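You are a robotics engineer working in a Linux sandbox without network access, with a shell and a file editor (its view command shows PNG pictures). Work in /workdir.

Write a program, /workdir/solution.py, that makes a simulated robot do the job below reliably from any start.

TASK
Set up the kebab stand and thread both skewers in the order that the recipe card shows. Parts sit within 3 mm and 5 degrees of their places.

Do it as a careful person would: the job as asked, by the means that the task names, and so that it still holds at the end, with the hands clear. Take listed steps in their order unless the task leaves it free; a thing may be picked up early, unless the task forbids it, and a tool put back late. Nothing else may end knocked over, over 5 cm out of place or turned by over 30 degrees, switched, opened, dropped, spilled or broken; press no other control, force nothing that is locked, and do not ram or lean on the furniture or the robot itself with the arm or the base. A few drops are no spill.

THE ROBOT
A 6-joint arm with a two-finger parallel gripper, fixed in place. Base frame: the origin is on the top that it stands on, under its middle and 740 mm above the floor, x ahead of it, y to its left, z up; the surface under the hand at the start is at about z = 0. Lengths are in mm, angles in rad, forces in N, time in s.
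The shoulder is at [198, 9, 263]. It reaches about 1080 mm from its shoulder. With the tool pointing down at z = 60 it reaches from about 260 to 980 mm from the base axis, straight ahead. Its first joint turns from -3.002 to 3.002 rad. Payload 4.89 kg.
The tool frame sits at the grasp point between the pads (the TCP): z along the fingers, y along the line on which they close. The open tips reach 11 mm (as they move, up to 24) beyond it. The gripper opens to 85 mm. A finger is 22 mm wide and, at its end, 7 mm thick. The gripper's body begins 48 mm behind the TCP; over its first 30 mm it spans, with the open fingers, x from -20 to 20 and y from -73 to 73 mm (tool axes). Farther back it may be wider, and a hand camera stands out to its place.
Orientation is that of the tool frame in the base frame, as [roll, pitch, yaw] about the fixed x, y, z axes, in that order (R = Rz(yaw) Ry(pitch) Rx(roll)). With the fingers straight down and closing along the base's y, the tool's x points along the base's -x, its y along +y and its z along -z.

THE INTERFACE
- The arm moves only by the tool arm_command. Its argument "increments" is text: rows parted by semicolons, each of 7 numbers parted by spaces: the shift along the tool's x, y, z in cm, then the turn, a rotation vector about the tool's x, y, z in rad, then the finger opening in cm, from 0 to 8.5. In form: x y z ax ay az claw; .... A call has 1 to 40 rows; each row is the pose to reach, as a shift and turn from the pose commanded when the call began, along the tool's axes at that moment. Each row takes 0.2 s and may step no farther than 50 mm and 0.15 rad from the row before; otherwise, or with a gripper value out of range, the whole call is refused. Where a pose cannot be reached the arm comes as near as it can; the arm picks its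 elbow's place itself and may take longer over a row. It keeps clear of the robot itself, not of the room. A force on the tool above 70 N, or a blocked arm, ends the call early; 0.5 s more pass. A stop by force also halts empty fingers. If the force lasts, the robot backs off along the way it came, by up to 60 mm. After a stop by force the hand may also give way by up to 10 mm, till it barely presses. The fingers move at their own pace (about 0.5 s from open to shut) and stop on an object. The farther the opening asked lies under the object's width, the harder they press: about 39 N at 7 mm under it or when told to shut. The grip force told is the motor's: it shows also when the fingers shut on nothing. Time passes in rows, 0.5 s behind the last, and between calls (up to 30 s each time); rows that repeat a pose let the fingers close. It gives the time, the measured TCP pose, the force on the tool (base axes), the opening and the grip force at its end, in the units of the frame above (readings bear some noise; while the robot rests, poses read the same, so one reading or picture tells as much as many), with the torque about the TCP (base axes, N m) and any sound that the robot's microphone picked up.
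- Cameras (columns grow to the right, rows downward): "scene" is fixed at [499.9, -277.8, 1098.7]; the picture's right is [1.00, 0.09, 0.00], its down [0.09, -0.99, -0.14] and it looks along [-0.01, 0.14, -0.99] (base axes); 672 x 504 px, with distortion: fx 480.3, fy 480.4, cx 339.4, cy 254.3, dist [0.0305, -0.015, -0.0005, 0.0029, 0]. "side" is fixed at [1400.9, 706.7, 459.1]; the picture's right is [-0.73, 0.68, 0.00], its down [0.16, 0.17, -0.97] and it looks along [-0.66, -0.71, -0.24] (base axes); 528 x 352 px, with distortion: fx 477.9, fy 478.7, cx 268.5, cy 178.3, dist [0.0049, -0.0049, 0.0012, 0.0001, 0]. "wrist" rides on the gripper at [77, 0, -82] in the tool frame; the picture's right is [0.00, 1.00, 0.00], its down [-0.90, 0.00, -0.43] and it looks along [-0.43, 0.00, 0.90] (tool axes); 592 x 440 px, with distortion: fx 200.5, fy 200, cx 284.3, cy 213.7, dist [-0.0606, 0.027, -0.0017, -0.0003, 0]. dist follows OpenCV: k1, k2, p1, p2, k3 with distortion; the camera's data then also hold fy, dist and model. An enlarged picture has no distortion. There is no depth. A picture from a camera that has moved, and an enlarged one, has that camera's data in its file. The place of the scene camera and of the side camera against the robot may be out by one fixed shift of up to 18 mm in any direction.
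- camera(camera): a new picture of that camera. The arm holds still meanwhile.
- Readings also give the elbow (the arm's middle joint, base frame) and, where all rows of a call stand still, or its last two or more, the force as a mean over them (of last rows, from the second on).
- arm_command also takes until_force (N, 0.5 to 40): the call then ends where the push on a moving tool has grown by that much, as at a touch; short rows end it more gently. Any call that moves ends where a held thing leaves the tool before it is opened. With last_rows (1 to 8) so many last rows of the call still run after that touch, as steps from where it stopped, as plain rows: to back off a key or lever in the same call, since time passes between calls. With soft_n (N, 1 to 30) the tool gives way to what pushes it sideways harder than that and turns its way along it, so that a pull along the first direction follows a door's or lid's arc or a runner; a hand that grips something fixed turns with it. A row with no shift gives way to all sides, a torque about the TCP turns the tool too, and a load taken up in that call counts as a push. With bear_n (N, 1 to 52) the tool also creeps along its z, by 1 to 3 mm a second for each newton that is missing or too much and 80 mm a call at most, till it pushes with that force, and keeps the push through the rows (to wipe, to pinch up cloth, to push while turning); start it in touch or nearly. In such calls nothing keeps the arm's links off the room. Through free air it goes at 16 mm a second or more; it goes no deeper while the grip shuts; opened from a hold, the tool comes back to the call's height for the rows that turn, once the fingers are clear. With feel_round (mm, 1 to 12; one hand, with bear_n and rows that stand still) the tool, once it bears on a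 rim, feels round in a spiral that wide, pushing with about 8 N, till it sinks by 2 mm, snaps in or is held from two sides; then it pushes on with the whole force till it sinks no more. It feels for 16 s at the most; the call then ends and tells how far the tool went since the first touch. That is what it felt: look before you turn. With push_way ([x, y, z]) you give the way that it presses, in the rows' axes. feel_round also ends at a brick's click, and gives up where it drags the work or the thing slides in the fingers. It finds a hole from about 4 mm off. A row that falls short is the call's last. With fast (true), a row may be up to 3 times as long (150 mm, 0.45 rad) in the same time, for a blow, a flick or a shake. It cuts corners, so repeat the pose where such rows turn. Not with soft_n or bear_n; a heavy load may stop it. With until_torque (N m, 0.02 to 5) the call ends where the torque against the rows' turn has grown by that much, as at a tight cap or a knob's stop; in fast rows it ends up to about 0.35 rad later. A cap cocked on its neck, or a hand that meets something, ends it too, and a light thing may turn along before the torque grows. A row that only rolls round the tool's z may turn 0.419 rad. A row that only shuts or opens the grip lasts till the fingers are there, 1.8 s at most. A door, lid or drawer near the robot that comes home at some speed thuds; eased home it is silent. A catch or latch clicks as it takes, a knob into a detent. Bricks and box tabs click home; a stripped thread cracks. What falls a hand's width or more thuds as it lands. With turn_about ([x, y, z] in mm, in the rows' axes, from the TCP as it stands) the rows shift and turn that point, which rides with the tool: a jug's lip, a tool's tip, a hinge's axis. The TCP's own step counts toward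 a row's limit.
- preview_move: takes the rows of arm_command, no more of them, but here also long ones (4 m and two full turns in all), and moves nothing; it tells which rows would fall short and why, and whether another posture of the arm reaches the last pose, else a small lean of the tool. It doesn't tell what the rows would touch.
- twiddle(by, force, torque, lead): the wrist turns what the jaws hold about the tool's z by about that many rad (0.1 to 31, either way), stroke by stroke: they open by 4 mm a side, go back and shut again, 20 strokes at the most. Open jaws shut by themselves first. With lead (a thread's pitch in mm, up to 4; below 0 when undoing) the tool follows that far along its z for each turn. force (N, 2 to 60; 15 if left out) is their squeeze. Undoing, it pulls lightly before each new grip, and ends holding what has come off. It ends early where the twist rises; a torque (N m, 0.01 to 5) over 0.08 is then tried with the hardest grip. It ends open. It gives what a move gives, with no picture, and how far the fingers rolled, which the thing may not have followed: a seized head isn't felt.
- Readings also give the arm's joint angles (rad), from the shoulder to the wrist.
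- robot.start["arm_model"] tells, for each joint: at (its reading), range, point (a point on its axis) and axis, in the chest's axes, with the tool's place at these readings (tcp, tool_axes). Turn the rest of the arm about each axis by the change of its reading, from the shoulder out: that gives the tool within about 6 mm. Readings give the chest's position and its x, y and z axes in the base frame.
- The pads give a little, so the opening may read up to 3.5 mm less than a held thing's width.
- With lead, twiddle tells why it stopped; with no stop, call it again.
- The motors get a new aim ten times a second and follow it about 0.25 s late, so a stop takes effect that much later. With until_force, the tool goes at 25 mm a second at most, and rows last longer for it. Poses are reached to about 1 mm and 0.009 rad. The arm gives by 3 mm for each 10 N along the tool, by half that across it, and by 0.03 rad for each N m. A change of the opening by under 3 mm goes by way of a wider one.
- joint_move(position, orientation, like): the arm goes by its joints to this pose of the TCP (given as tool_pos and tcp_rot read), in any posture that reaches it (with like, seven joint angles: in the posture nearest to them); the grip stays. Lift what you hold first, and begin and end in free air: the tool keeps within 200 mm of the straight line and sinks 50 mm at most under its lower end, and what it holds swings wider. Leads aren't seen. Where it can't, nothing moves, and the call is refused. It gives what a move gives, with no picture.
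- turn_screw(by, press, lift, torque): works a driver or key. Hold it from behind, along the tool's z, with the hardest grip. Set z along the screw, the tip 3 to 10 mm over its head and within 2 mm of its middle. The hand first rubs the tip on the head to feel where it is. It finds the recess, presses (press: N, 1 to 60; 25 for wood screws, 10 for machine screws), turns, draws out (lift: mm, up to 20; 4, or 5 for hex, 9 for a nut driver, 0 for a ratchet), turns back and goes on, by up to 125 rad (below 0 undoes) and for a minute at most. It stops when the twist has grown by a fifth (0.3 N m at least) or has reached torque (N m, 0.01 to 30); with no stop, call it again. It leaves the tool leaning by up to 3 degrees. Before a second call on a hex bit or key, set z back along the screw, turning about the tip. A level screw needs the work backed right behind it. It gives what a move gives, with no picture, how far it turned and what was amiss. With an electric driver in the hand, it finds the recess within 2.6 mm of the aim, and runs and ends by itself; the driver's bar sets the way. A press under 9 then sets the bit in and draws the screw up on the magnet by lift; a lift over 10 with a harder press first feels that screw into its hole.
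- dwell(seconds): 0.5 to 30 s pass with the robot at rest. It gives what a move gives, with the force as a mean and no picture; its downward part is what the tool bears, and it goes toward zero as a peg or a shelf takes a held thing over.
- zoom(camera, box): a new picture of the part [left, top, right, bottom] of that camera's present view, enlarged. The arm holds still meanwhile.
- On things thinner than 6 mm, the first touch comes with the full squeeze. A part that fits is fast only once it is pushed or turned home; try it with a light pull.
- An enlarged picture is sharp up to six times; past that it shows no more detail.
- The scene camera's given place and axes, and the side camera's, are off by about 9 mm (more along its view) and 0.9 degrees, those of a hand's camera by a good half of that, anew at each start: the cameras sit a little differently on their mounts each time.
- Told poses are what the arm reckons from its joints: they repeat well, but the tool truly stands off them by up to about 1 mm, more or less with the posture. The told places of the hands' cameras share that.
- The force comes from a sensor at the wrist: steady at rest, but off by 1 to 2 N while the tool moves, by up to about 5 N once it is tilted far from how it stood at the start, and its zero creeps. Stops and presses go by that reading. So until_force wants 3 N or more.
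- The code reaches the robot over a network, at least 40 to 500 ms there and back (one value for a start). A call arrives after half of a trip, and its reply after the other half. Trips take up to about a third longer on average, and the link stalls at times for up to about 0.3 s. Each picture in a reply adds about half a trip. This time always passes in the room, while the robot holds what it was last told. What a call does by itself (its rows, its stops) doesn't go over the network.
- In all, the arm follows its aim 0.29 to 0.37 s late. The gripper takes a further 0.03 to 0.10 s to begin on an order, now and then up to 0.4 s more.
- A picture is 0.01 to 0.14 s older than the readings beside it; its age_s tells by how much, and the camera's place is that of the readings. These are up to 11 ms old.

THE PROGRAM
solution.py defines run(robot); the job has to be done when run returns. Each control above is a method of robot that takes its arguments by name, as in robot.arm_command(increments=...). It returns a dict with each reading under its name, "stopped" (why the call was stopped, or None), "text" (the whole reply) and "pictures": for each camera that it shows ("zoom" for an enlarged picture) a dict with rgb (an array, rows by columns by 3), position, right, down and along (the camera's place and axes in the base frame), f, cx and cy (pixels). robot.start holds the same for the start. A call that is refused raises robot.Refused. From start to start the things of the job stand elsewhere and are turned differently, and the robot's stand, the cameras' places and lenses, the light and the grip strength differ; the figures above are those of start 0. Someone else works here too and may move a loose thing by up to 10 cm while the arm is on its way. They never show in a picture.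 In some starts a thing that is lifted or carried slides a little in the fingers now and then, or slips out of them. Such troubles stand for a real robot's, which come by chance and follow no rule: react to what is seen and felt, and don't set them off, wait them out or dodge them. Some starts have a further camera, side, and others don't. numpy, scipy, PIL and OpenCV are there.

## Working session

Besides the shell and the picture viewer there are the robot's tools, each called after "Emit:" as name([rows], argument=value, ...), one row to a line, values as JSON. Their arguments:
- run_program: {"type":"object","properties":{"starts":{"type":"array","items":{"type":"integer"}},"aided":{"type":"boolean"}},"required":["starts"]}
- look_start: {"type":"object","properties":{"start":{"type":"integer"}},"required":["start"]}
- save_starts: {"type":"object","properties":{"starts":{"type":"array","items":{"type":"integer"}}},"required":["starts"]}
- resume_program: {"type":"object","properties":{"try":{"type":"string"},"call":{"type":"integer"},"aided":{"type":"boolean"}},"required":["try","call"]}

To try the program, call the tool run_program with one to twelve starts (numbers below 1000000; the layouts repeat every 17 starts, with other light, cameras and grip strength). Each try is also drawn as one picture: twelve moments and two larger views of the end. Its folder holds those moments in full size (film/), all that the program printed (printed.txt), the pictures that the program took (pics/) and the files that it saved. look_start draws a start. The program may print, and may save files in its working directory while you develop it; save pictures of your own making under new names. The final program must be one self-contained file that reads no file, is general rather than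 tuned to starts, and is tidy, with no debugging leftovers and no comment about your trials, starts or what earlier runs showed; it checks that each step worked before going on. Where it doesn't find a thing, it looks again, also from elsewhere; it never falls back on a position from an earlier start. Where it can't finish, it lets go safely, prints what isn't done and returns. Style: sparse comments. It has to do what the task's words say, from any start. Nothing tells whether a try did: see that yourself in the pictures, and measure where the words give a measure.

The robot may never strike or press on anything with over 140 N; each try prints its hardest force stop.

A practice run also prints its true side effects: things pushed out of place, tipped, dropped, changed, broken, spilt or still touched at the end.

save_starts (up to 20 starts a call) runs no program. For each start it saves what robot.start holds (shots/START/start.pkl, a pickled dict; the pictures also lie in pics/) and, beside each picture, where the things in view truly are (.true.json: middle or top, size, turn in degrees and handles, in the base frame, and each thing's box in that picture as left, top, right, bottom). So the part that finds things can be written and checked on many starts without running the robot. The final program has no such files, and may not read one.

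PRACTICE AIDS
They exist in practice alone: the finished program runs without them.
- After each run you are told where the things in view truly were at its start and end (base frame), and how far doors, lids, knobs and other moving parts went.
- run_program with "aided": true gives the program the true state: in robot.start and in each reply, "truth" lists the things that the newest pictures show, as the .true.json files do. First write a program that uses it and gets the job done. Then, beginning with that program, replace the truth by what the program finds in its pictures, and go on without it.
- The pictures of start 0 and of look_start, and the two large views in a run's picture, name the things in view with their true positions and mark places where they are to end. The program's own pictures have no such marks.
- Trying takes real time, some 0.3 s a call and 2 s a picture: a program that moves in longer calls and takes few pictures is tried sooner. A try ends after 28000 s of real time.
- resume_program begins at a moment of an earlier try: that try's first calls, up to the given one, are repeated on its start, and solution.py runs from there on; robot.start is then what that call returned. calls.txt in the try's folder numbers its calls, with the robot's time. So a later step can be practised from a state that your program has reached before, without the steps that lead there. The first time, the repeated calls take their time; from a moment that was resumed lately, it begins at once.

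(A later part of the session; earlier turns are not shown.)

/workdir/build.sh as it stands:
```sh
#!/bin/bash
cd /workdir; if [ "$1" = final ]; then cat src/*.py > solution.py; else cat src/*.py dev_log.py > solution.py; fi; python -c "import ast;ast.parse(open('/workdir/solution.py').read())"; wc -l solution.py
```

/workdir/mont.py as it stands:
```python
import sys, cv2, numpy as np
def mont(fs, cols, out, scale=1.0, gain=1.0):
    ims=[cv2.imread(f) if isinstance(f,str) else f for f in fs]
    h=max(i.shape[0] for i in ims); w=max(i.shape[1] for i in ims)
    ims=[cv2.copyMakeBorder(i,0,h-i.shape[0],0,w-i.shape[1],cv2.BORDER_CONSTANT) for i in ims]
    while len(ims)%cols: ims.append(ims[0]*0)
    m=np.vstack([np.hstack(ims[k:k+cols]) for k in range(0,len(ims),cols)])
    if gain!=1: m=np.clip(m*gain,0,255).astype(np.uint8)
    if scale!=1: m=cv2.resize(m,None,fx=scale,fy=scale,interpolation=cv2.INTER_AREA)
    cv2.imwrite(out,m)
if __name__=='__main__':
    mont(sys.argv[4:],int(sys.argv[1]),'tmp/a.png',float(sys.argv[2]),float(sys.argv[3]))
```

```bash
cd /workdir; cat src/h_eyes.py src/i_job.py
```

```text
# ---------------------------------------------------------------- looking

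AHEAD, ASIDE = unit(np.array([(-0.2, 0, 1), (0, 0.8, 1)]))
COUNT = {kind: 2 if kind in LEVEL else 1 for kind in PATTERNS}
SURE, GOOD = 30.0, 0.45
EXTENT = {
    'stand': grid((-100, 100), (-50, 50), (0, STAND_TOP)), 'trough': grid((-90, 90), (-29, 29), (0, 17)),
    'holder': grid((-75, 75), (-25, 25), (HOLDER_TOP,)), 'board': grid((-140, 140), (-85, 85), (0,)),
    'card': on_card((-210, 210), (0, 297)), 'skewer': grid((-13, 13), (-13, 13), (0, 60)),
    **{kind: grid((-16, 16), (-16, 16), (-10, 10)) for kind in FOODS},
}


def resting(across, turned=0.002):
    """The doubt of a thing that rests on something level."""
    return across, across, 0.4, 0.003, 0.003, turned


class Eyes:
    """Keeps the list of things up to date from pictures."""

    def __init__(self, robot, arm):
        self.robot, self.arm, self.things = robot, arm, arm.things
        self.correction, self.doubts, self.tables = np.eye(4), {'scene': 35.0, 'wrist': 8.0}, {}
        self.wide = View(robot.start['pictures']['wrist'], self.correction, [])
        self.mount = np.linalg.inv(arm.pose) @ self.wide.told
        scene = camera_pose(robot.start['pictures']['scene'])
        self.middle = scene[:3, 3] - scene[:3, 2] * scene[2, 3] / scene[2, 2]

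    def loose(self, kind):
        things = [thing for thing in self.things if thing.kind == kind and thing.seat is None and thing is not self.arm.load]
        return sorted(things, key=lambda thing: thing.doubt)

    @property
    def stand(self):
        return self.loose('stand')[0]

    def picture(self, camera='wrist'):
        correction = self.correction if camera == 'wrist' else np.eye(4)
        return View(self.robot.camera(camera=camera)['pictures'][camera], correction, self.arm.solids())

    def close_up(self, thing, margin):
        """The part of the hand camera's view that holds this thing."""
        points = apply(thing.pose, EXTENT[thing.kind])[:, None] + margin * grid((-1, 1), (-1, 1), (0,))
        pixels = self.wide.project(points.reshape(-1, 3), self.arm.pose @ self.mount @ self.correction)
        low, high = np.clip([pixels.min(0), pixels.max(0)], 0, self.wide.size)
        half = np.clip(((high - low + 8) / self.wide.size).max(), 1 / 6, 1) * self.wide.size / 2
        middle = np.clip((low + high) / 2, half, self.wide.size - half)
        box = [int(round(value)) for value in np.r_[middle - half, middle + half]]
        picture = self.robot.zoom(camera='wrist', box=box)['pictures']['zoom']
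        return View(picture, self.correction, hand_solids(self.arm.pose, self.arm.width))

    def in_front(self, thing):
        return [solid for other in self.things if other is not thing and other.kind in WIDTH for solid in other.solids()]

    def go_and_see(self, point, distance, sight=-UP, roll=None):
        """Brings the camera to where it sees the point along about this line of sight."""
        arm = self.arm
        turns = np.array([turn(z=side * DEG) @ turn(y=tilt * DEG) @ turn(z=(spin - side) * DEG) @ DOWN
                          for tilt in (0, 15, 30, 45) for side in range(0, 360 if tilt else 1, 30)
                          for spin in range(0, 360, 20)])
        lines = turns[:, :3, :3] @ (ASIDE if arm.load and arm.load.kind == 'trough' else AHEAD)
        turns[:, :3, 3] = point - distance * lines - turns[:, :3, :3] @ self.mount[:3, 3]
        q = arm.kin.joints(turns)
        own, room = arm.gauge(arm.opening, arm.load and (arm.load.kind, arm.hold))(q)
        cost = np.arccos(np.clip(lines @ sight, -1, 1)) / 0.15 + np.linalg.norm((q - arm.q) * LEVER, axis=1) / 250
        if roll is not None:
            cost += 6 * np.abs(q[:, 5] - roll)
        usable = np.flatnonzero((own > 20) & (room > 45))
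        for k in usable[np.argsort(cost[usable])][:40:13]:
            try:
                return arm.travel(turns[k], effort=150)
            except NoWay:
                continue
        raise NoWay('no place to look from')

    def level(self, place):
        """The height of what a piece at this place lies on."""
        return BOARD_TOP * any(board.solids()[0].distance(place * [1, 1, 0] + 5 * UP) < 0 for board in self.loose('board'))

    def _sightings(self, search, kind, camera):
        view, eye = search.view, search.eye
        for score, pose in search.find(kind, 2200 if camera == 'scene' else 900):
            if kind in FOODS:
                pose[:3, 3] += (eye - pose[:3, 3]) * self.level(pose[:3, 3]) / (eye[2] - pose[2, 3])
            elif kind != 'skewer' and camera == 'wrist' and score > 0.55:
                step = PATTERNS[kind][0]
                fit = Fit(view, kind, pose, (step, step, 1, 0.01, 0.003, 0.06))
                score, pose = min(score + 0.1, fit.score + 0.25, 1), levelled(fit.pose)
            far = np.linalg.norm(pose[:3, 3] - eye)
            slant = far / (eye[2] - pose[2, 3])
            yield score, Thing(kind, pose, self.doubts[camera] + 0.012 * far * slant + 10 * (slant - 1) + 50 * (1 - score))

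    def note(self, view, camera='wrist', keep=None):
        """Adds what a whole view shows to the list of things, and strikes out what has gone."""
        taken = [thing for thing in self.things if thing.seat is not None or thing is self.arm.load]
        view.in_the_way += [solid for thing in taken for solid in thing.solids()]
        if camera not in self.tables:
            self.tables[camera] = table_colour(view, self.middle)
        search = Search(view, self.tables[camera])
        for kind in PATTERNS:
            unseen = self.loose(kind)
            for score, new in list(self._sightings(search, kind, camera))[:1 if COUNT[kind] == 1 else None]:
                old = min(unseen, key=lambda thing: apart(thing.pose, new.pose)[0], default=None)
                same = old is not None and close(old.pose, new.pose, old.doubt + new.doubt + 4)
                if same:
                    unseen.remove(old)
                if score < 0.65:
                    continue
                if not same and (old is None or COUNT[kind] > 1):
                    self.things.append(new)
                elif new.doubt < (old.doubt if same else SURE):
                    old.pose, old.doubt = new.pose, new.doubt
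            for thing in unseen * (camera == 'wrist' and kind in LEVEL):
                around = thing.place + ring(25 + thing.doubt, 0, 8)
                sight = thing.place - search.eye
                if thing is not keep and -600 < sight[2] < -np.hypot(*sight[:2]) and view.shows(around, self.in_front(thing)).all():
                    thing.doubt += SURE
            room = COUNT[kind] - sum(thing.kind == kind for thing in taken)
            for rank, thing in enumerate([thing for thing in self.loose(kind) if thing is not keep or keep not in unseen]):
                if thing is not keep and (rank >= room or thing.doubt > 2.5 * SURE):
                    self.things.remove(thing)
            if kind not in LEVEL and self.loose(kind) and self.loose(kind)[0].doubt < SURE + self.doubts[camera]:
                search.account_for(self.loose(kind)[0])

    def search(self, wanted, stops):
        """Looks from one place after another until so many things of each kind are known."""
        places = [self.middle, *(self.middle + ring(300, 0, 6)[[0, 2, 4, 1, 3, 5]])]
        followed = []
        for _ in range(stops):
            lacking = [kind for kind, count in wanted.items() if sum(thing.doubt < SURE for thing in self.loose(kind)) < count]
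            hints = [thing for kind in lacking for thing in self.loose(kind) if thing.doubt >= SURE and thing not in followed]
            if not lacking or not hints + places:
                break
            followed += hints[:1]
            try:
                self.go_and_see(hints[0].place * [1, 1, 0] if hints else places.pop(0), 450)
                self.note(self.picture())
            except NoWay:
                continue

    def find(self, kind):
        if not any(thing.doubt < SURE for thing in self.loose(kind)):
            self.search({kind: 1}, 2)
            self.note(self.picture('scene'), 'scene')
            self.search({kind: 1}, 10)
        if not self.loose(kind):
            raise Trouble(f'no {kind} is to be seen')
        return self.loose(kind)[0]

    def survey(self):
        arm = self.arm
        self.note(View(self.robot.start['pictures']['scene'], np.eye(4), arm.solids()), 'scene')
        self.middle = np.median([thing.place * [1, 1, 0] for thing in self.things] or [self.middle], 0)
        arm.slide(shift(z=max(380 - arm.pose[2, 3], 1)) @ arm.pose, 35)
        for roll in (-1.5, 0.3):
            self.go_and_see(self.middle, 480, roll=roll)
            self.note(self.picture())
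        self.find('card')
        self.calibrate()
        self.search(COUNT, 6)

    def calibrate(self):
        """Finds how the hand camera truly sits, from views of the stand from all sides."""
        fits, views = [], []
        for k in range(10):
            stand = self.find('stand')
            sight = unit(np.array([0.5 * np.cos(2.4 * k), 0.5 * np.sin(2.4 * k), -1]))
            self.go_and_see(stand.place, (330, 260)[k % 2], sight, (2.3, 0.8, -0.8, -2.3)[k % 4])
            fit = Fit(self.close_up(stand, 20), 'stand', stand.pose, (10, 10, 6, 0.015, 0.015, 0.04), self.in_front(stand))
            if k % 2 == 0 or fit.score < 0.6:
                views.append(self.picture())
                self.note(views[-1])
            fits += [fit] * int(fit.score > 0.6)
            if len(fits) >= 4:
                pose, correction, miss = hand_eye(fits[-4:])
                if miss < 1.2:
                    break
        else:
            raise Trouble('the hand camera could not be gauged on the stand')
        self.correction, self.doubts['wrist'], stand.pose, stand.doubt = correction, 0.0, pose, 1.0
        for view in views:
            view.pose = view.told @ correction
            self.note(view)

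    def read_card(self):
        """The kinds of food in the order of the steps that show them."""
        for side in (0, 0.5, -0.5):
            card = self.find('card')
            face = card.pose @ CARD_FACE
            self.go_and_see(apply(face, [(0, 140, 0)])[0], 420, unit(side * face[:3, 0] - face[:3, 2] - 0.7 * UP))
            view = self.close_up(card, 25)
            fit = Fit(view, 'card', card.pose, (12, 12, 1, 0.01, 0.002, 0.05))
            badge = np.arange(-12, 13)
            badges = [apply(fit.pose, on_card(badge - 76 + 133.3 * (k % 3), badge + 257 - 86.7 * (k // 3))) for k in range(9)]
            colours = sample(view.colour, view.project(np.array(badges))) - self.tables['wrist']
            amounts = np.array([likeness(colours, kind).sum(1) for kind in FOODS])
            kinds, steps = linear_sum_assignment(amounts, maximize=True)
            if fit.score > GOOD and amounts[kinds, steps].min() > 35:
                card.pose, card.doubt = fit.pose, 4.0
                return [list(FOODS)[k] for k in np.argsort(steps)]
            self.note(self.picture())
        raise Trouble('the card could not be read')

    def proves(self, fit, kind):
        return fit.score > GOOD and (kind not in FOODS or has_colour(fit.view, self.tables['wrist'], kind, fit.pose) > 0.4)

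    def inspect(self, thing, across):
        """Measures a loose thing from close by; tells whether it is there."""
        view, others = self.close_up(thing, 10 + 2 * across), self.in_front(thing)
        if thing.kind in FOODS:
            fit = fit_piece(view, thing.kind, thing.pose, resting(across), others, shift(*thing.place))
        else:
            fit = fit_about(view, thing.kind, thing.pose, resting(across, across / 100), others, thing.pose)
        if not self.proves(fit, thing.kind):
            return False
        thing.pose, thing.doubt = fit.pose @ turn(np.pi * (fit.pose[2, 2] < 0)), 2.0
        return True

    def inspect_load(self):
        """Measures how the held thing sits in the fingers; tells whether it is there."""
        arm, thing = self.arm, self.arm.load
        view, pivot = self.close_up(thing, 12), arm.pose.copy()
        if thing.kind in FOODS:
            pivot[:3, 3] = thing.place
            fit = fit_piece(view, thing.kind, thing.pose, (3, 0.7, 3, 0.03, 0.04, 0.03), (), pivot)
        else:
            fits = [fit_about(view, thing.kind, thing.pose, (1.5 * k, 0.5, 1.5 * k, 0.004, 0.02 * k, 0.005), (), pivot)
                    for k in (1, 5)]
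            fit = fits[int(fits[1].score > fits[0].score + 0.1)]
        if fit.score > GOOD:
            arm.hold, thing.pose = np.linalg.inv(arm.pose) @ fit.pose, fit.pose
        return fit.score > GOOD

    def inspect_stand(self, across=1.5):
        """Measures the stand anew; tells whether it is there."""
        stand = self.stand
        view = self.close_up(stand, 5 + 2 * across)
        fit = Fit(view, 'stand', levelled(stand.pose), resting(across, across / 150), self.in_front(stand))
        if fit.score > GOOD:
            stand.pose, stand.doubt = fit.pose, 1.0
            for thing in self.things:
                if thing.seat is not None:
                    thing.pose = stand.pose @ thing.seat
        return fit.score > GOOD

    def regain_stand(self):
        for _ in range(3):
            self.go_and_see(self.stand.place, 380)
            self.note(self.picture())
            if self.inspect_stand(5):
                return
        raise Trouble('the stand is not to be seen')

    def sits(self, thing):
        """Tells whether the thing is in its seat, if need be by looking from both sides."""
        for side in (0, 1, -1):
            if side:
                self.go_and_see(thing.place, 300, self.stand.pose[:3, :3] @ unit(np.array([0, side, -1.0])))
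            others = [solid for other in self.things if other.kind in WIDTH and other is not thing
                      and other.place[2] > thing.place[2] for solid in other.solids()]
            fit = Fit(self.close_up(thing, 12), thing.kind, thing.pose, (1.5, 1.5, 1, 0.02, 0.02, 0.01), others)
            if self.proves(fit, thing.kind) and close(fit.pose, thing.pose, 4, 6 * DEG):
                return True
        return False


# ---------------------------------------------------------------- the job

PINCH = 9.0


class Seat:
    """A place on the stand, with the heights over it where a thing enters and where it is let go."""

    def __init__(self, kind, x, z):
        self.kind, self.pose = kind, shift(x, 0, z)
        if kind in FOODS:
            self.entry, self.release = SOCKET_TOP + TIP + FOODS[kind][1] / 2 - z, max(SOCKET_TOP + TIP - 50 - z, 6.0)
        else:
            self.entry, self.release = SOCKET_TOP - STAND_TOP if kind == 'trough' else FOOT, 0.0
        self.rise = self.entry - self.release + 12


def seats(order):
    places = [Seat('trough', 0, STAND_TOP)] + [Seat('skewer', x, SOCKET_TOP) for x in SOCKETS]
    level = SOCKET_TOP + DISC
    for kind in order:
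        places += [Seat(kind, x, level + FOODS[kind][1] / 2) for x in SOCKETS]
        level += FOODS[kind][1]
    return places


class Job:
    def __init__(self, robot):
        self.arm = Arm(robot, [])
        self.eyes = Eyes(robot, self.arm)
        self.open = seats(FOODS)
        self.origin = None

    def do(self):
        self.eyes.survey()
        self.open = seats(self.eyes.read_card())
        while self.open:
            self.fill(self.open[0])
            self.open.pop(0)

    def fill(self, seat):
        regrip = False
        for attempt in range(10):
            try:
                if regrip:
                    self.set_down()
                if not self.arm.load:
                    self.take(seat)
                return self.put(seat)
            except Trouble as trouble:
                print(f'{seat.kind}: {trouble}')
                regrip = self.still_held() and (attempt % 3 == 2 or isinstance(trouble, NoWay))
        raise Trouble(f'gave up on the {seat.kind}')

    def still_held(self):
        arm = self.arm
        if arm.load and not arm.holding():
            arm.things.remove(arm.load)
            arm.load = None
        return bool(arm.load)

    def goal(self, seat):
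        return self.eyes.stand.pose @ seat.pose @ shift(z=seat.release)

    def rise(self, height):
        self.arm.slide(shift(z=height) @ self.arm.pose)

    def approach(self, pose):
        try:
            self.arm.travel(pose)
        except NoWay:
            self.arm.shunned.append(self.arm.kin.joints(pose)[0])
            raise

    def take(self, seat):
        arm, eyes = self.arm, self.eyes
        eyes.find(seat.kind)
        thing = min(eyes.loose(seat.kind), key=lambda thing: thing.doubt / 8
                    + min(choose_grip(arm, thing, self.goal(seat), seat.rise).cost, 99))
        for look in range(4):
            _, pose, opening = choose_grip(arm, thing, self.goal(seat), seat.rise)
            if pose is None and look:
                raise NoWay('no room to take it')
            if pose is None:
                eyes.go_and_see(thing.place, 240)
            elif look and close(arm.pose, shift(z=HOVER) @ pose, 30, 0.5):
                break
            else:
                arm.opening = opening
                self.approach(shift(z=HOVER) @ pose)
            eyes.note(eyes.picture(), keep=thing)
            if not eyes.inspect(thing, min(2 + thing.doubt / 3, 10)):
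                arm.things.remove(thing)
                raise Trouble('it is not where it was')
        arm.opening, self.origin = opening, thing.pose
        arm.slide(shift(z=HOVER - 20) @ pose)
        if arm.slide(pose, 8, force=8) or not eyes.inspect(thing, 1.5) or not close(thing.pose, self.origin, 4):
            arm.slide(shift(z=HOVER) @ pose)
            raise Trouble('it is not between the fingers')
        if thing.kind in FOODS:
            arm.pinch(WIDTH[thing.kind], PINCH)
        else:
            arm.grip(WIDTH[thing.kind] + 2)
            arm.grip(WIDTH[thing.kind] - 10)
        if abs(arm.width - WIDTH[thing.kind] + 1) > 4.5 or arm.squeeze < PINCH / 2:
            arm.grip(opening)
            arm.slide(shift(z=HOVER) @ pose)
            raise Trouble('the fingers did not get it')
        arm.load, arm.hold = thing, np.linalg.inv(arm.pose) @ thing.pose
        arm.hold[1, 3] = 0
        self.rise(50)

    def put(self, seat):
        arm, eyes, thing = self.arm, self.eyes, self.arm.load
        for look in range(4):
            _, end, opening = stance(arm, thing.kind, self.goal(seat), arm.hold, seat.rise)
            if end is None:
                raise NoWay('no room to set it in this grip')
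            if look and close(arm.pose, shift(z=seat.rise) @ end, 6, 0.2):
                break
            self.approach(shift(z=seat.rise) @ end)
            if not eyes.inspect_load():
                raise Trouble('it does not show in the fingers')
            if not eyes.inspect_stand():
                eyes.regain_stand()
        else:
            raise Trouble('it does not come to rest over its place')
        arm.slide(shift(z=seat.rise - 8) @ end)
        arm.slide(shift(z=-3 * (seat.release == 0)) @ end, 5, force=5)
        if thing.kind not in FOODS and arm.pose[2, 3] - end[2, 3] > 5:
            arm.feel_round(4)
        if arm.pose[2, 3] - end[2, 3] > max(5, (seat.rise - 36) * (thing.kind in FOODS)):
            arm.slide(shift(z=seat.rise) @ end, 8)
            eyes.regain_stand()
            raise Trouble('it did not go on')
        arm.load = None
        arm.grip(opening)
        thing.pose, thing.seat = eyes.stand.pose @ seat.pose, seat.pose
        self.rise(max(HOVER, seat.rise + 13))
        if not eyes.sits(thing):
            arm.things.remove(thing)
            raise Trouble('it does not sit in its place')

    def set_down(self):
        """Puts what the hand holds on a free spot, or back where it came from."""
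        arm, thing = self.arm, self.arm.load
        places = [self.origin]
        if thing.kind in FOODS:
            spots = self.eyes.middle + grid(np.arange(-200, 201, 25), np.arange(-200, 201, 25), (0,))
            room = np.min([solid.distance(spots) for other in arm.things if other is not thing for solid in other.solids()], 0)
            cost = np.linalg.norm(spots - self.eyes.middle, axis=1) / 8 - np.minimum(room, 80)
            places = [shift(*spot[:2], FOODS[thing.kind][1] / 2) for spot in spots[np.argsort(cost)[:12]]] + places
        for place in places:
            _, end, opening = stance(arm, thing.kind, place, arm.hold, 40)
            if end is not None:
                break
        else:
            place, end, opening = self.origin, self.origin @ np.linalg.inv(arm.hold), WIDTH[thing.kind] + 12
        self.approach(shift(z=40) @ end)
        arm.slide(shift(z=-4) @ end, 5, force=4)
        arm.load = None
        arm.grip(opening)
        thing.pose, thing.doubt = place, 6.0
        self.rise(HOVER)

    def finish(self):
        if self.still_held():
            self.set_down()
        self.rise(max(260 - self.arm.pose[2, 3], 1))


def run(robot):
    job = Job(robot)
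    for step in (job.do, job.finish):
        try:
            step()
        except (Trouble, robot.Refused) as trouble:
            print(trouble)
    if job.open:
        print('Not done:', ', '.join(seat.kind for seat in job.open))
```

```bash
cd /workdir; cat dev_log.py sumrun.sh show.py vdev.py; ./build.sh; ls runs
```

```text
import pickle, time, sys, traceback
KIND={'iron kebab stand':'stand','drip trough':'trough','steel skewer':'skewer','baby potato':'potato','shallot chunk':'shallot','zucchini round':'zucchini','cherry tomato':'tomato','skewer holder':'holder','kebab recipe card':'card','white prep board':'board'}
np.set_printoptions(precision=1,suppress=True,linewidth=200)
class Tap:
    def __init__(s,robot): s.robot=robot; s.start=robot.start; s.log=[]; s.truth=[]; s.n=0; s.Refused=robot.Refused
    def __getattr__(s,name):
        f=getattr(s.robot,name)
        def call(**k):
            r=f(**k); s.n+=1
            if r.get('truth'): s.truth=r['truth']
            if r.get('stopped') and not ('left' in r['stopped'] and not JOB.arm.load): (trace if 'as much as' in r['stopped'] else print)('   #%d stop:'%s.n,r['stopped'][:70],r.get('gripper_width'),r.get('grip_force'),r.get('contact_force'))
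            if name=='preview_move' and 'short' in r['text']: print('   preview:',r['text'][:120])
            for l in r.get('text','').split('\n'):
                if 'heard' in l: print('   #%d'%s.n,l)
            if name in('camera','zoom'):
                a=JOB.arm; p=dict(list(r['pictures'].values())[0]); p['rgb']=cv2.imencode('.png',p['rgb'][...,::-1])[1]
                s.log.append(dict(n=s.n,label=sys._getframe(2).f_code.co_name,camera=k['camera'],pic=p,truth=r.get('truth'),pose=a.pose.copy(),q=a.q.copy(),width=a.width,load=a.load and a.load.kind,hold=None if a.hold is None else a.hold.copy(),things=[(t.kind,t.pose.copy(),t.doubt,t.seat) for t in a.things],C=JOB.eyes.correction.copy(),tables=dict(JOB.eyes.tables)))
            return r
        return call
LAST=[]
_print=print
def trace(*a,**k):
    with open('trace.txt','a') as f: _print(*a,file=f)
def print(*a,**k): _print(*a,**k); trace(*a)
def _wrap_fit():
    global fit_piece, fit_about
    init=Fit.__init__; fp=fit_piece
    def i2(s,*a,**k): init(s,*a,**k); LAST.append((s,a[1],a[2]))
    def f2(*a):
        f=fp(*a); LAST.append((f,a[1],a[2])); return f
    fa=fit_about
    def f3(*a):
        f=fa(*a); prev=[l for l in LAST if getattr(l[0],'about',0)]; f.about=1
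        LAST.append(prev[0] if prev and f.score<=prev[0][0].score+0.1 else (f,a[1],a[2])); return f
    Fit.__init__=i2; fit_piece=f2; fit_about=f3
_wrap_fit()
def _err(kind,pose):
    c=[(np.array(t['centre'],float)-(pose@[0,0,{'stand':18,'trough':8.5,'skewer':50.5}.get(kind,0),1])[:3],t['tilt']) for t in TAP.truth if KIND[t['name']]==kind]
    return 'err %s tilt %s'%min(c,key=lambda e:np.linalg.norm(e[0])) if c else ''
def _trace(name):
    m=getattr(Eyes,name)
    def w(s,*a,**k):
        del LAST[:]; r=m(s,*a,**k); f,kind,p0=LAST[-1]; del LAST[:]
        if TAP.log: TAP.log[-1]['fit']=(kind,p0.copy(),f.pose.copy(),f.score)
        (print if not r or f.score<0.58 or lean(f.pose)>8*DEG or np.linalg.norm((f.pose-p0)[:3,3])>(4 if name!='inspect' else 15) else trace)(' #%d %s %s %s %.2f/%d moved %s lean %.0f %s'%(TAP.n,name,kind,'ok' if r else 'FAIL',f.score,f.count,(f.pose-p0)[:3,3],lean(f.pose)/DEG,_err(kind,f.pose)),'grip %.1f %.1fN'%(s.arm.width,s.arm.squeeze) if name=='inspect_load' else '')
        return r
    setattr(Eyes,name,w)
for _n in('inspect','inspect_load','inspect_stand','sits'): _trace(_n)
_rc=Eyes.read_card
def _rc2(s):
    trace('#%d things:'%TAP.n,' '.join('%s/%d'%(t.kind[:2],t.doubt) for t in s.things),'C',step_between(np.eye(4),s.correction)*[1,1,1,57,57,57]); r=_rc(s); (trace if r==list(FOODS) else print)(r); return r
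Eyes.read_card=_rc2
_ji=Job.__init__
def _ji2(s,robot):
    global JOB; JOB=s; _ji(s,robot)
Job.__init__=_ji2
_run=run
def run(robot):
    global TAP; TAP=Tap(robot); t0=time.time()
    try: _run(TAP)
    except Exception: traceback.print_exc(file=sys.stdout)
    finally:
        pickle.dump(TAP.log,open('log.pkl','wb')); print('real %d calls %d'%(time.time()-t0,TAP.n))
#!/bin/bash
# print only notable lines of runs
for d in /workdir/runs/$1*; do echo "== $(basename $d)"; grep -v -E '^ #[0-9]+ \S+ \S+ ok 0\.[6-9]|changed by as much|^\[' $d/printed.txt | cut -c1-190 | head -${2:-25}; done
import sys,pickle,cv2,numpy as np,glob
from mont import mont
def logs(run): return pickle.load(open(sorted(glob.glob(f'/workdir/runs/{run}*'))[0]+'/log.pkl','rb'))
def bgr(e): return cv2.imdecode(e['pic']['rgb'],1)
if __name__=='__main__':
    from vdev import *
    L=logs(sys.argv[1]); sel=sys.argv[2].split(',')
    ims=[]
    for e in L:
        if e['label'] in sel or str(e['n']) in sel:
            v=mkview(e,e['C'] if e['camera']=='wrist' else np.eye(4)); im=img(v)
            if 'fit' in e: draw(im,v,e['fit'][0],e['fit'][1],col=(255,0,0)); draw(im,v,e['fit'][0],e['fit'][2])
            elif 'dist' in e['pic']:
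                for k,P,d,seat in e['things']:
                    p=v.project(P[None,:3,3])[0]
                    if abs(p).max()<2000: cv2.putText(im,'+%s%d'%(k[:2],d),(int(p[0])-5,int(p[1])+4),0,0.4,(255,255,0),1)
            cv2.putText(im,f"{e['n']} {e['label']}",(5,22),0,0.8,(0,255,255),2); ims.append(im)
    mont(ims,int(sys.argv[3]),'tmp/a.png',float(sys.argv[4]))
import numpy as np, cv2, pickle, glob, time
from devlib import load, true_pose, KIND
from show import logs, bgr
from mont import mont
np.set_printoptions(precision=2,suppress=True,linewidth=200)
g=load(*'abcdefghi'); globals().update(g)
RUNS=['012_start22','013_start17','013_start20','013_start21','013_start25','013_start26','013_start28']
def mkview(e,C=np.eye(4)):
    p=dict(e['pic']); p['rgb']=bgr(e)[...,::-1]
    parts=g['hand_solids'](e['pose'],e['width']) if 'hand_solids' in g else []
    v=g['View'](p,C,parts); v.e=e; return v
def truths(e,kind): return [(true_pose(g,t)[1],t) for t in e['truth'] if KIND[t['name']]==kind]
def img(v,gamma=0.7):
    G=v.colour[...,0]; im=np.exp(np.dstack([G+v.colour[...,2],G,G+v.colour[...,1]]))-6
    return np.ascontiguousarray((255*np.clip(im/255,0,1)**gamma).astype(np.uint8))
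def draw(im,v,parts,pose,others=(),col=(0,255,0)):
    P,N,_=g['outline'](v,parts,pose,others)
    for p in v.project(g['apply'](pose,P)): cv2.circle(im,(int(round(p[0]*16)),int(round(p[1]*16))),14,col,-1,cv2.LINE_AA,4)
    return im
def calib(L,verbose=False):
    fits=[]
    for e in L:
        if e['label']=='calib':
            v=mkview(e); P=truths(e,'stand')[0][0]
            fits.append(g['Fit'](v,'stand',P,(8,8,6,.015,.015,.03)))
    S,C,_=g['hand_eye'](fits)
    if verbose:
        print('score',np.array([f.score for f in fits]),'stand err',g['step_between'](P,S)*[1,1,1,57,57,57],'C',g['step_between'](np.eye(4),C)*[1,1,1,57,57,57])
        for f in fits:
            miss=((f.pixels-f.view.project(g['apply'](S,f.points)))*f.normals).sum(1); k=f.weights>.5; sock=f.points[:,2]>30
            print('    rms %.2f mean plate %.2f sock %.2f'%(np.sqrt((miss[k]**2).mean()),miss[k&~sock].mean(),miss[k&sock].mean()),end='')
        print()
    return S,C,fits
class Stub:
    class Refused(Exception): pass
def state(run,n=None):
    from tools import start
    import glob
    L=logs(run); e=L[-1] if n is None else [e for e in L if e['n']<=n][-1]
    i=int(sorted(glob.glob(f'/workdir/runs/{run}*'))[0].split('start')[1]); rob=Stub()
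    try: rob.start=start(i)
    except Exception: rob.start=start(i%17)
    job=g['Job'](rob); arm=job.arm; arm.pose,arm.q,arm.width=e['pose'],e['q'],e['width']; arm.opening=arm.width
    for k,P,d,seat in e['things']:
        t=g['Thing'](k,P,d); t.seat=seat; arm.things.append(t)
    job.eyes.correction=e['C']; job.eyes.tables=e['tables']
    if e['load']:
        arm.hold=e['hold']; arm.load=min([t for t in arm.things if t.kind==e['load']],key=lambda t:np.linalg.norm(t.place-(arm.pose@arm.hold)[:3,3]))
    return job,e
if __name__=='__main__':
    for r in RUNS:
        t=time.time(); print(r); S,C,fits=calib(logs(r),True)
1434 solution.py
002_start3
003_start3
004_start3
005_start1
006_start1
007_start1
008_start10
009_start10
012_start22
013_start17
013_start20
013_start21
013_start25
013_start26
013_start28
014_start22
015_start22
016_start17
016_start21
016_start28
017_start1
017_start17
017_start2
017_start28
```

Emit:
run_program(starts=[17,28,2,21,0,4], aided=true)

```text
start 17: the program ran to its end; ended at 363 s after 197 calls; force stops 0; side effects: none; picture: runs/018_start17/film.png
truly, at the start (base frame, mm): iron kebab stand middle [378.0, -369.0, 18.0], turned -180.0 degrees; drip trough middle [419.0, -119.0, 9.0], turned 148.0 degrees; steel skewer middle [211.0, -201.0, 77.0], turned 162.0 degrees; baby potato middle [491.0, -268.0, 14.0], turned -2.0 degrees; shallot chunk middle [829.0, -252.0, 12.0], turned 125.0 degrees; zucchini round middle [772.0, -512.0, 10.0], turned 134.0 degrees; cherry tomato middle [549.0, -146.0, 14.0], turned -85.0 degrees; steel skewer middle [186.0, -277.0, 77.0], turned 162.0 degrees; baby potato middle [713.0, -134.0, 17.0], turned -60.0 degrees; shallot chunk middle [573.0, -32.0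, 12.0], turned -95.0 degrees; zucchini round middle [556.0, -292.0, 10.0], turned 19.0 degrees; cherry tomato middle [831.0, -178.0, 14.0], turned -179.0 degrees; skewer holder middle [199.0, -239.0, 13.0], turned 162.0 degrees; kebab recipe card middle [500.0, -552.0, 133.0], turned -179.0 degrees; white prep board middle [670.0, -290.0, 5.0], turned 180.0 degrees
truly, at the end (base frame, mm): iron kebab stand middle [378.0, -369.0, 18.0], turned -180.0 degrees; drip trough middle [379.0, -369.0, 21.0], turned -180.0 degrees; steel skewer middle [429.0, -369.0, 87.0], turned -69.0 degrees; baby potato middle [329.0, -369.0, 53.0], turned -14.0 degrees; shallot chunk middle [429.0, -369.0, 79.0], turned 100.0 degrees; zucchini round middle [428.0, -369.0, 101.0], turned 65.0 degrees; cherry tomato middle [328.0, -369.0, 125.0], turned -121.0 degrees; steel skewer middle [328.0, -370.0, 87.0], turned -179.0 degrees; baby potato middle [429.0, -368.0, 53.0], turned -110.0 degrees; shallot chunk middle [328.0, -370.0, 79.0], turned -168.0 degrees; zucchini round middle [328.0, -370.0, 101.0], turned -18.0 degrees; cherry tomato middle [428.0, -369.0, 125.0], turned 144.0 degrees; kebab recipe card middle [500.0, -552.0, 133.0], turned -179.0 degrees; white prep board middle [670.0, -290.0, 5.0], turned 180.0 degrees; skewer holder middle [199.0, -238.0, 13.0], turned 162.0 degrees
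 #87 inspect potato ok 0.78/84 moved [-0.1 -0.1  2.7] lean 16 err [ 0.5 -1.2  0.3] tilt 18 
 #90 inspect potato ok 0.80/84 moved [-0.2 -0.  -0.1] lean 16 err [ 0.6 -1.2  0.4] tilt 18 
real 502 calls 197

start 28: the program ran to its end; ended at 539 s after 244 calls; force stops 0; side effects: none; picture: runs/018_start28/film.png
truly, at the start (base frame, mm): iron kebab stand middle [198.0, -496.0, 18.0], turned 71.0 degrees; drip trough middle [91.0, -392.0, 9.0], turned -140.0 degrees; steel skewer middle [-11.0, -290.0, 77.0], turned 98.0 degrees; baby potato middle [389.0, -846.0, 14.0], turned -139.0 degrees; shallot chunk middle [296.0, -701.0, 22.0], turned -85.0 degrees; zucchini round middle [267.0, -875.0, 18.0], turned 113.0 degrees; cherry tomato middle [304.0, -563.0, 15.0], turned -71.0 degrees; steel skewer middle [-90.0, -300.0, 77.0], turned 98.0 degrees; baby potato middle [42.0, -579.0, 14.0], turned -40.0 degrees; shallot chunk middle [478.0, -489.0, 12.0], turned -87.0 degrees; zucchini round middle [193.0, -754.0, 20.0], turned 15.0 degrees; cherry tomato middle [98.0, -678.0, 14.0], turned 121.0 degrees
truly, at the end (base frame, mm): iron kebab stand middle [198.0, -496.0, 18.0], turned 71.0 degrees; drip trough middle [199.0, -497.0, 21.0], turned -109.0 degrees; steel skewer middle [182.0, -543.0, 87.0], turned 148.0 degrees; baby potato middle [216.0, -449.0, 53.0], turned 64.0 degrees; shallot chunk middle [215.0, -448.0, 79.0], turned -81.0 degrees; zucchini round middle [215.0, -449.0, 101.0], turned -108.0 degrees; cherry tomato middle [214.0, -449.0, 125.0], turned -180.0 degrees; steel skewer middle [215.0, -449.0, 87.0], turned 150.0 degrees; baby potato middle [182.0, -543.0, 53.0], turned -22.0 degrees; shallot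 chunk middle [182.0, -542.0, 79.0], turned -126.0 degrees; zucchini round middle [182.0, -543.0, 101.0], turned 9.0 degrees; cherry tomato middle [181.0, -543.0, 125.0], turned 120.0 degrees; white prep board middle [293.0, -716.0, 5.0], turned 136.0 degrees; skewer holder middle [-50.0, -295.0, 13.0], turned 98.0 degrees; kebab recipe card middle [-54.0, -755.0, 133.0], turned 135.0 degrees
   preview: would fall short: row 29 (row 29: the arm would meet the robot's body; short by 6.0 mm and 4.695 rad; another posture of
 #44 inspect skewer ok 0.56/81 moved [-2.3 -0.  -0. ] lean 0 err [ 3.  -0.8  0.5] tilt 0 
 #110 inspect potato ok 0.58/84 moved [ 0.1  0.5 -0.2] lean 0 err [ 0.4 -0.3  0.2] tilt 0 
 #174 inspect zucchini ok 0.92/132 moved [0.2 4.7 6.8] lean 30 err [0.5 0.3 1.2] tilt 30 
 #177 inspect zucchini ok 0.86/132 moved [-0.6  0.5  0.2] lean 30 err [ 1.1 -0.3  1. ] tilt 30 
 #180 inspect zucchini ok 0.91/132 moved [-0.  -0.1  0.2] lean 30 err [ 1.1 -0.2  0.8] tilt 30 
 #212 inspect tomato ok 0.80/84 moved [-0.7 -1.4  2. ] lean 49 err [ 1.2 -1.1 -0.5] tilt 50 
 #215 inspect tomato ok 0.73/84 moved [-0.9  0.7  0.8] lean 49 err [ 2.1 -1.8 -1.3] tilt 50 
 #219 inspect_load tomato ok 0.72/81 moved [0.1 0.2 0.3] lean 53 err [ 0.2 -0.5 -4.1] tilt 3 grip 30.2 10.7N
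tomato: no room to set it in this grip
real 656 calls 244

start 2: the program ran to its end; ended at 382 s after 216 calls; force stops 0; side effects: none; picture: runs/018_start2/film.png
truly, at the start (base frame, mm): iron kebab stand middle [473.0, -275.0, 18.0], turned 1.0 degrees; drip trough middle [244.0, -347.0, 9.0], turned 105.0 degrees; steel skewer middle [180.0, -118.0, 77.0], turned -154.0 degrees; baby potato middle [583.0, -381.0, 14.0], turned 89.0 degrees; shallot chunk middle [647.0, -387.0, 22.0], turned -27.0 degrees; zucchini round middle [737.0, -462.0, 10.0], turned -157.0 degrees; cherry tomato middle [867.0, -257.0, 14.0], turned 13.0 degrees; steel skewer middle [215.0, -190.0, 77.0], turned -154.0 degrees; baby potato middle [388.0, -398.0, 14.0], turned -120.0 degrees; shallot chunk middle [574.0, -142.0, 12.0], turned -140.0 degrees; zucchini round middle [315.0, -131.0, 10.0], turned 26.0 degrees; cherry tomato middle [408.0, -126.0, 14.0], turned 178.0 degrees; kebab recipe card middle [475.0, -566.0, 133.0], turned 177.0 degrees; white prep board middle [720.0, -290.0, 5.0], turned -180.0 degrees
truly, at the end (base frame, mm): iron kebab stand middle [473.0, -275.0, 18.0], turned 1.0 degrees; drip trough middle [473.0, -275.0, 21.0], turned -180.0 degrees; steel skewer middle [523.0, -274.0, 87.0], turned -82.0 degrees; baby potato middle [523.0, -275.0, 53.0], turned 99.0 degrees; shallot chunk middle [523.0, -274.0, 79.0], turned -23.0 degrees; zucchini round middle [523.0, -275.0, 101.0], turned -167.0 degrees; cherry tomato middle [522.0, -274.0, 125.0], turned -11.0 degrees; steel skewer middle [423.0, -275.0, 87.0], turned 96.0 degrees; baby potato middle [422.0, -275.0, 53.0], turned -113.0 degrees; shallot chunk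 middle [423.0, -275.0, 79.0], turned -165.0 degrees; zucchini round middle [422.0, -275.0, 101.0], turned 117.0 degrees; cherry tomato middle [423.0, -275.0, 125.0], turned 155.0 degrees; white prep board middle [720.0, -290.0, 5.0], turned 180.0 degrees; kebab recipe card middle [475.0, -566.0, 133.0], turned 177.0 degrees; skewer holder middle [198.0, -154.0, 13.0], turned -154.0 degrees
 #78 inspect potato FAIL 0.10/84 moved [-0.1 -1.2  0. ] lean 0 err [69.6 -4.6 -0. ] tilt 0 
potato: it is not where it was
 #81 inspect potato FAIL 0.15/58 moved [ 0.9  0.9 -0. ] lean 0 err [18.1 -2.9  0. ] tilt 0 
potato: it is not where it was
real 522 calls 216

start 21: the program ran to its end; ended at 382 s after 204 calls; force stops 0; side effects: none; picture: runs/018_start21/film.png
truly, at the start (base frame, mm): iron kebab stand middle [341.0, -365.0, 18.0], turned -3.0 degrees; drip trough middle [496.0, -147.0, 9.0], turned 62.0 degrees; steel skewer middle [278.0, -175.0, 77.0], turned 164.0 degrees; baby potato middle [827.0, -441.0, 24.0], turned -53.0 degrees; shallot chunk middle [757.0, -15.0, 12.0], turned -30.0 degrees; zucchini round middle [541.0, -336.0, 10.0], turned 0.0 degrees; cherry tomato middle [721.0, -210.0, 24.0], turned 7.0 degrees; steel skewer middle [256.0, -251.0, 77.0], turned 164.0 degrees; baby potato middle [615.0, -258.0, 14.0], turned -6.0 degrees; shallot chunk middle [622.0, -340.0, 12.0], turned -136.0 degrees; zucchini round middle [844.0, -271.0, 16.0], turned 42.0 degrees; cherry tomato middle [481.0, -323.0, 14.0], turned -108.0 degrees; white prep board middle [744.0, -305.0, 5.0], turned 179.0 degrees; kebab recipe card middle [407.0, -552.0, 133.0], turned -177.0 degrees; skewer holder middle [267.0, -213.0, 13.0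], turned 164.0 degrees
truly, at the end (base frame, mm): iron kebab stand middle [341.0, -365.0, 18.0], turned -3.0 degrees; drip trough middle [341.0, -364.0, 21.0], turned -3.0 degrees; steel skewer middle [391.0, -367.0, 87.0], turned 83.0 degrees; baby potato middle [392.0, -367.0, 53.0], turned 126.0 degrees; shallot chunk middle [392.0, -367.0, 79.0], turned -74.0 degrees; zucchini round middle [292.0, -363.0, 101.0], turned -30.0 degrees; cherry tomato middle [391.0, -367.0, 125.0], turned -13.0 degrees; steel skewer middle [291.0, -363.0, 87.0], turned 163.0 degrees; baby potato middle [292.0, -363.0, 53.0], turned -45.0 degrees; shallot chunk middle [292.0, -362.0, 79.0], turned -164.0 degrees; zucchini round middle [392.0, -367.0, 101.0], turned -173.0 degrees; cherry tomato middle [292.0, -363.0, 125.0], turned -128.0 degrees; kebab recipe card middle [407.0, -552.0, 133.0], turned -177.0 degrees; skewer holder middle [266.0, -213.0, 13.0], turned 164.0 degrees; white prep board middle [744.0, -305.0, 5.0], turned 179.0 degrees
 #100 inspect_load potato ok 0.56/68 moved [-0.3 -1.1  2.2] lean 3 err [-0.6  1.4 -1.6] tilt 4 grip 35.6 10.2N
 #157 inspect zucchini ok 0.93/132 moved [1.5 0.5 5.6] lean 20 err [0.6 1.1 0.4] tilt 19 
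 #160 inspect zucchini ok 0.93/132 moved [-0.  -0.1  0.2] lean 20 err [0.7 1.2 0.3] tilt 19 
real 510 calls 204

start 0: the program ran to its end; ended at 443 s after 211 calls; force stops 0; side effects: none; picture: runs/018_start0/film.png
truly, at the start (base frame, mm): iron kebab stand middle [378.0, -369.0, 18.0], turned -180.0 degrees; drip trough middle [419.0, -119.0, 9.0], turned 148.0 degrees; steel skewer middle [211.0, -201.0, 77.0], turned 162.0 degrees; baby potato middle [491.0, -268.0, 14.0], turned -2.0 degrees; shallot chunk middle [829.0, -252.0, 12.0], turned 125.0 degrees; zucchini round middle [772.0, -512.0, 10.0], turned 134.0 degrees; cherry tomato middle [549.0, -146.0, 14.0], turned -85.0 degrees; steel skewer middle [186.0, -277.0, 77.0], turned 162.0 degrees; baby potato middle [713.0, -134.0, 17.0], turned -60.0 degrees; shallot chunk middle [573.0, -32.0, 12.0], turned -95.0 degrees; zucchini round middle [556.0, -292.0, 10.0], turned 19.0 degrees; cherry tomato middle [831.0, -178.0, 14.0], turned -179.0 degrees; skewer holder middle [199.0, -239.0, 13.0], turned 162.0 degrees; kebab recipe card middle [500.0, -552.0, 133.0], turned -179.0 degrees
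truly, at the end (base frame, mm): iron kebab stand middle [378.0, -369.0, 18.0], turned -180.0 degrees; drip trough middle [378.0, -369.0, 21.0], turned -180.0 degrees; steel skewer middle [428.0, -369.0, 87.0], turned -69.0 degrees; baby potato middle [328.0, -369.0, 53.0], turned -11.0 degrees; shallot chunk middle [429.0, -369.0, 79.0], turned 86.0 degrees; zucchini round middle [429.0, -369.0, 101.0], turned 53.0 degrees; cherry tomato middle [329.0, -370.0, 125.0], turned -110.0 degrees; steel skewer middle [328.0, -369.0, 87.0], turned 171.0 degrees; baby potato middle [429.0, -368.0, 53.0], turned -111.0 degrees; shallot chunk middle [329.0, -369.0, 79.0], turned -167.0 degrees; zucchini round middle [328.0, -369.0, 101.0], turned -8.0 degrees; cherry tomato middle [428.0, -369.0, 125.0], turned 139.0 degrees; kebab recipe card middle [500.0, -552.0, 133.0], turned -179.0 degrees; skewer holder middle [199.0, -239.0, 13.0], turned 162.0 degrees; white prep board middle [670.0, -290.0, 5.0], turned 180.0 degrees
 #88 inspect potato ok 0.82/84 moved [0.6 1.  3.9] lean 17 err [-0.7  1.  -0.9] tilt 18 
 #91 inspect potato ok 0.79/84 moved [ 0.1  0.5 -0.2] lean 17 err [-0.8  0.5 -0.7] tilt 18 
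 #108 inspect shallot FAIL 0.08/132 moved [-0.9 -0.1 -0. ] lean 0 err [-46.6  50.5  -0.4] tilt 0 
shallot: it is not between the fingers
 #112 inspect shallot FAIL 0.08/132 moved [ 0.1 -0.7  0. ] lean 0 err [-47.6  51.1  -0.4] tilt 0 
shallot: it is not where it was
real 570 calls 211

start 4: the program ran to its end; ended at 455 s after 211 calls; force stops 0; side effects: none; picture: runs/018_start4/film.png
truly, at the start (base frame, mm): iron kebab stand middle [341.0, -365.0, 18.0], turned -3.0 degrees; drip trough middle [496.0, -147.0, 9.0], turned 62.0 degrees; steel skewer middle [278.0, -175.0, 77.0], turned 164.0 degrees; baby potato middle [827.0, -441.0, 24.0], turned -53.0 degrees; shallot chunk middle [757.0, -15.0, 12.0], turned -30.0 degrees; zucchini round middle [541.0, -336.0, 10.0], turned 0.0 degrees; cherry tomato middle [721.0, -210.0, 24.0], turned 7.0 degrees; steel skewer middle [256.0, -251.0, 77.0], turned 164.0 degrees; baby potato middle [615.0, -258.0, 14.0], turned -6.0 degrees; shallot chunk middle [622.0, -340.0, 12.0], turned -136.0 degrees; zucchini round middle [844.0, -271.0, 16.0], turned 42.0 degrees; cherry tomato middle [481.0, -323.0, 14.0], turned -108.0 degrees; kebab recipe card middle [407.0, -552.0, 133.0], turned -177.0 degrees; skewer holder middle [267.0, -213.0, 13.0], turned 164.0 degrees
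truly, at the end (base frame, mm): iron kebab stand middle [341.0, -365.0, 18.0], turned -3.0 degrees; drip trough middle [340.0, -365.0, 21.0], turned -2.0 degrees; steel skewer middle [391.0, -367.0, 87.0], turned 83.0 degrees; baby potato middle [391.0, -367.0, 53.0], turned 146.0 degrees; shallot chunk middle [391.0, -368.0, 79.0], turned -101.0 degrees; zucchini round middle [291.0, -362.0, 101.0], turned -29.0 degrees; cherry tomato middle [391.0, -366.0, 125.0], turned -19.0 degrees; steel skewer middle [291.0, -362.0, 87.0], turned 164.0 degrees; baby potato middle [290.0, -363.0, 53.0], turned -47.0 degrees; shallot chunk middle [292.0, -362.0, 79.0], turned -169.0 degrees; zucchini round middle [391.0, -367.0, 101.0], turned 169.0 degrees; cherry tomato middle [291.0, -362.0, 125.0], turned -127.0 degrees; kebab recipe card middle [407.0, -552.0, 133.0], turned -177.0 degrees; skewer holder middle [267.0, -213.0, 13.0], turned 164.0 degrees; white prep board middle [744.0, -305.0, 5.0], turned 179.0 degrees
 #88 inspect potato FAIL 0.39/84 moved [-0.7  4.4  0.1] lean 0 err [-6.9 -0.4  9.9] tilt 0 
potato: it is not where it was
 #163 inspect zucchini ok 0.92/132 moved [ 4.5 -0.4  6.8] lean 21 err [ 1.5 -0.6 -0.8] tilt 19 
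 #166 inspect zucchini ok 0.80/132 moved [-0.  -0.2 -0. ] lean 21 err [ 1.6 -0.4 -0.8] tilt 19 
real 569 calls 211
```

```bash
cd /workdir; cp -r src old/src_ctx5a; python show.py 018_start28 212,215,219,225,228,231,235 4 0.8; grep -n -A14 '#212' runs/018_start28/trace.txt | cut -c1-150
```

```text
58: #212 inspect tomato ok 0.80/84 moved [-0.7 -1.4  2. ] lean 49 err [ 1.2 -1.1 -0.5] tilt 50 
59- #215 inspect tomato ok 0.73/84 moved [-0.9  0.7  0.8] lean 49 err [ 2.1 -1.8 -1.3] tilt 50 
60- #219 inspect_load tomato ok 0.72/81 moved [0.1 0.2 0.3] lean 53 err [ 0.2 -0.5 -4.1] tilt 3 grip 30.2 10.7N
61- #220 inspect_stand stand ok 0.95/62 moved [ 0.2  0.6 -0.2] lean 0 err [ 0.6 -0.9  0.2] tilt 0 
62-tomato: no room to set it in this grip
63-   #224 stop: stopped in row 8: the force on the tool changed by as much as was aske 30.2 11.1 [0.5, 0.9, 1.5]
64- #230 inspect tomato ok 0.78/84 moved [ 1.5 -1.1  0.1] lean 0 err [ 0.5 -1.   0.4] tilt 0 
65- #233 inspect tomato ok 0.66/84 moved [-0.6  0.3  0.2] lean 0 err [ 1.1 -1.4  0.2] tilt 0 
66- #237 inspect_load tomato ok 0.79/78 moved [ 0.4 -0.6  0.5] lean 1 err [ 0.5 -0.9 -0.6] tilt 1 grip 31.0 10.6N
67- #238 inspect_stand stand ok 0.96/110 moved [ 0.  -0.4 -0.2] lean 0 err [ 0.5 -0.5  0.2] tilt 0 
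68- #243 sits tomato ok 0.80/84 moved [-0.7  0.8  1.2] lean 1 err [ 0.5 -1.4 -0.5] tilt 0 
69-real 656 calls 244
```

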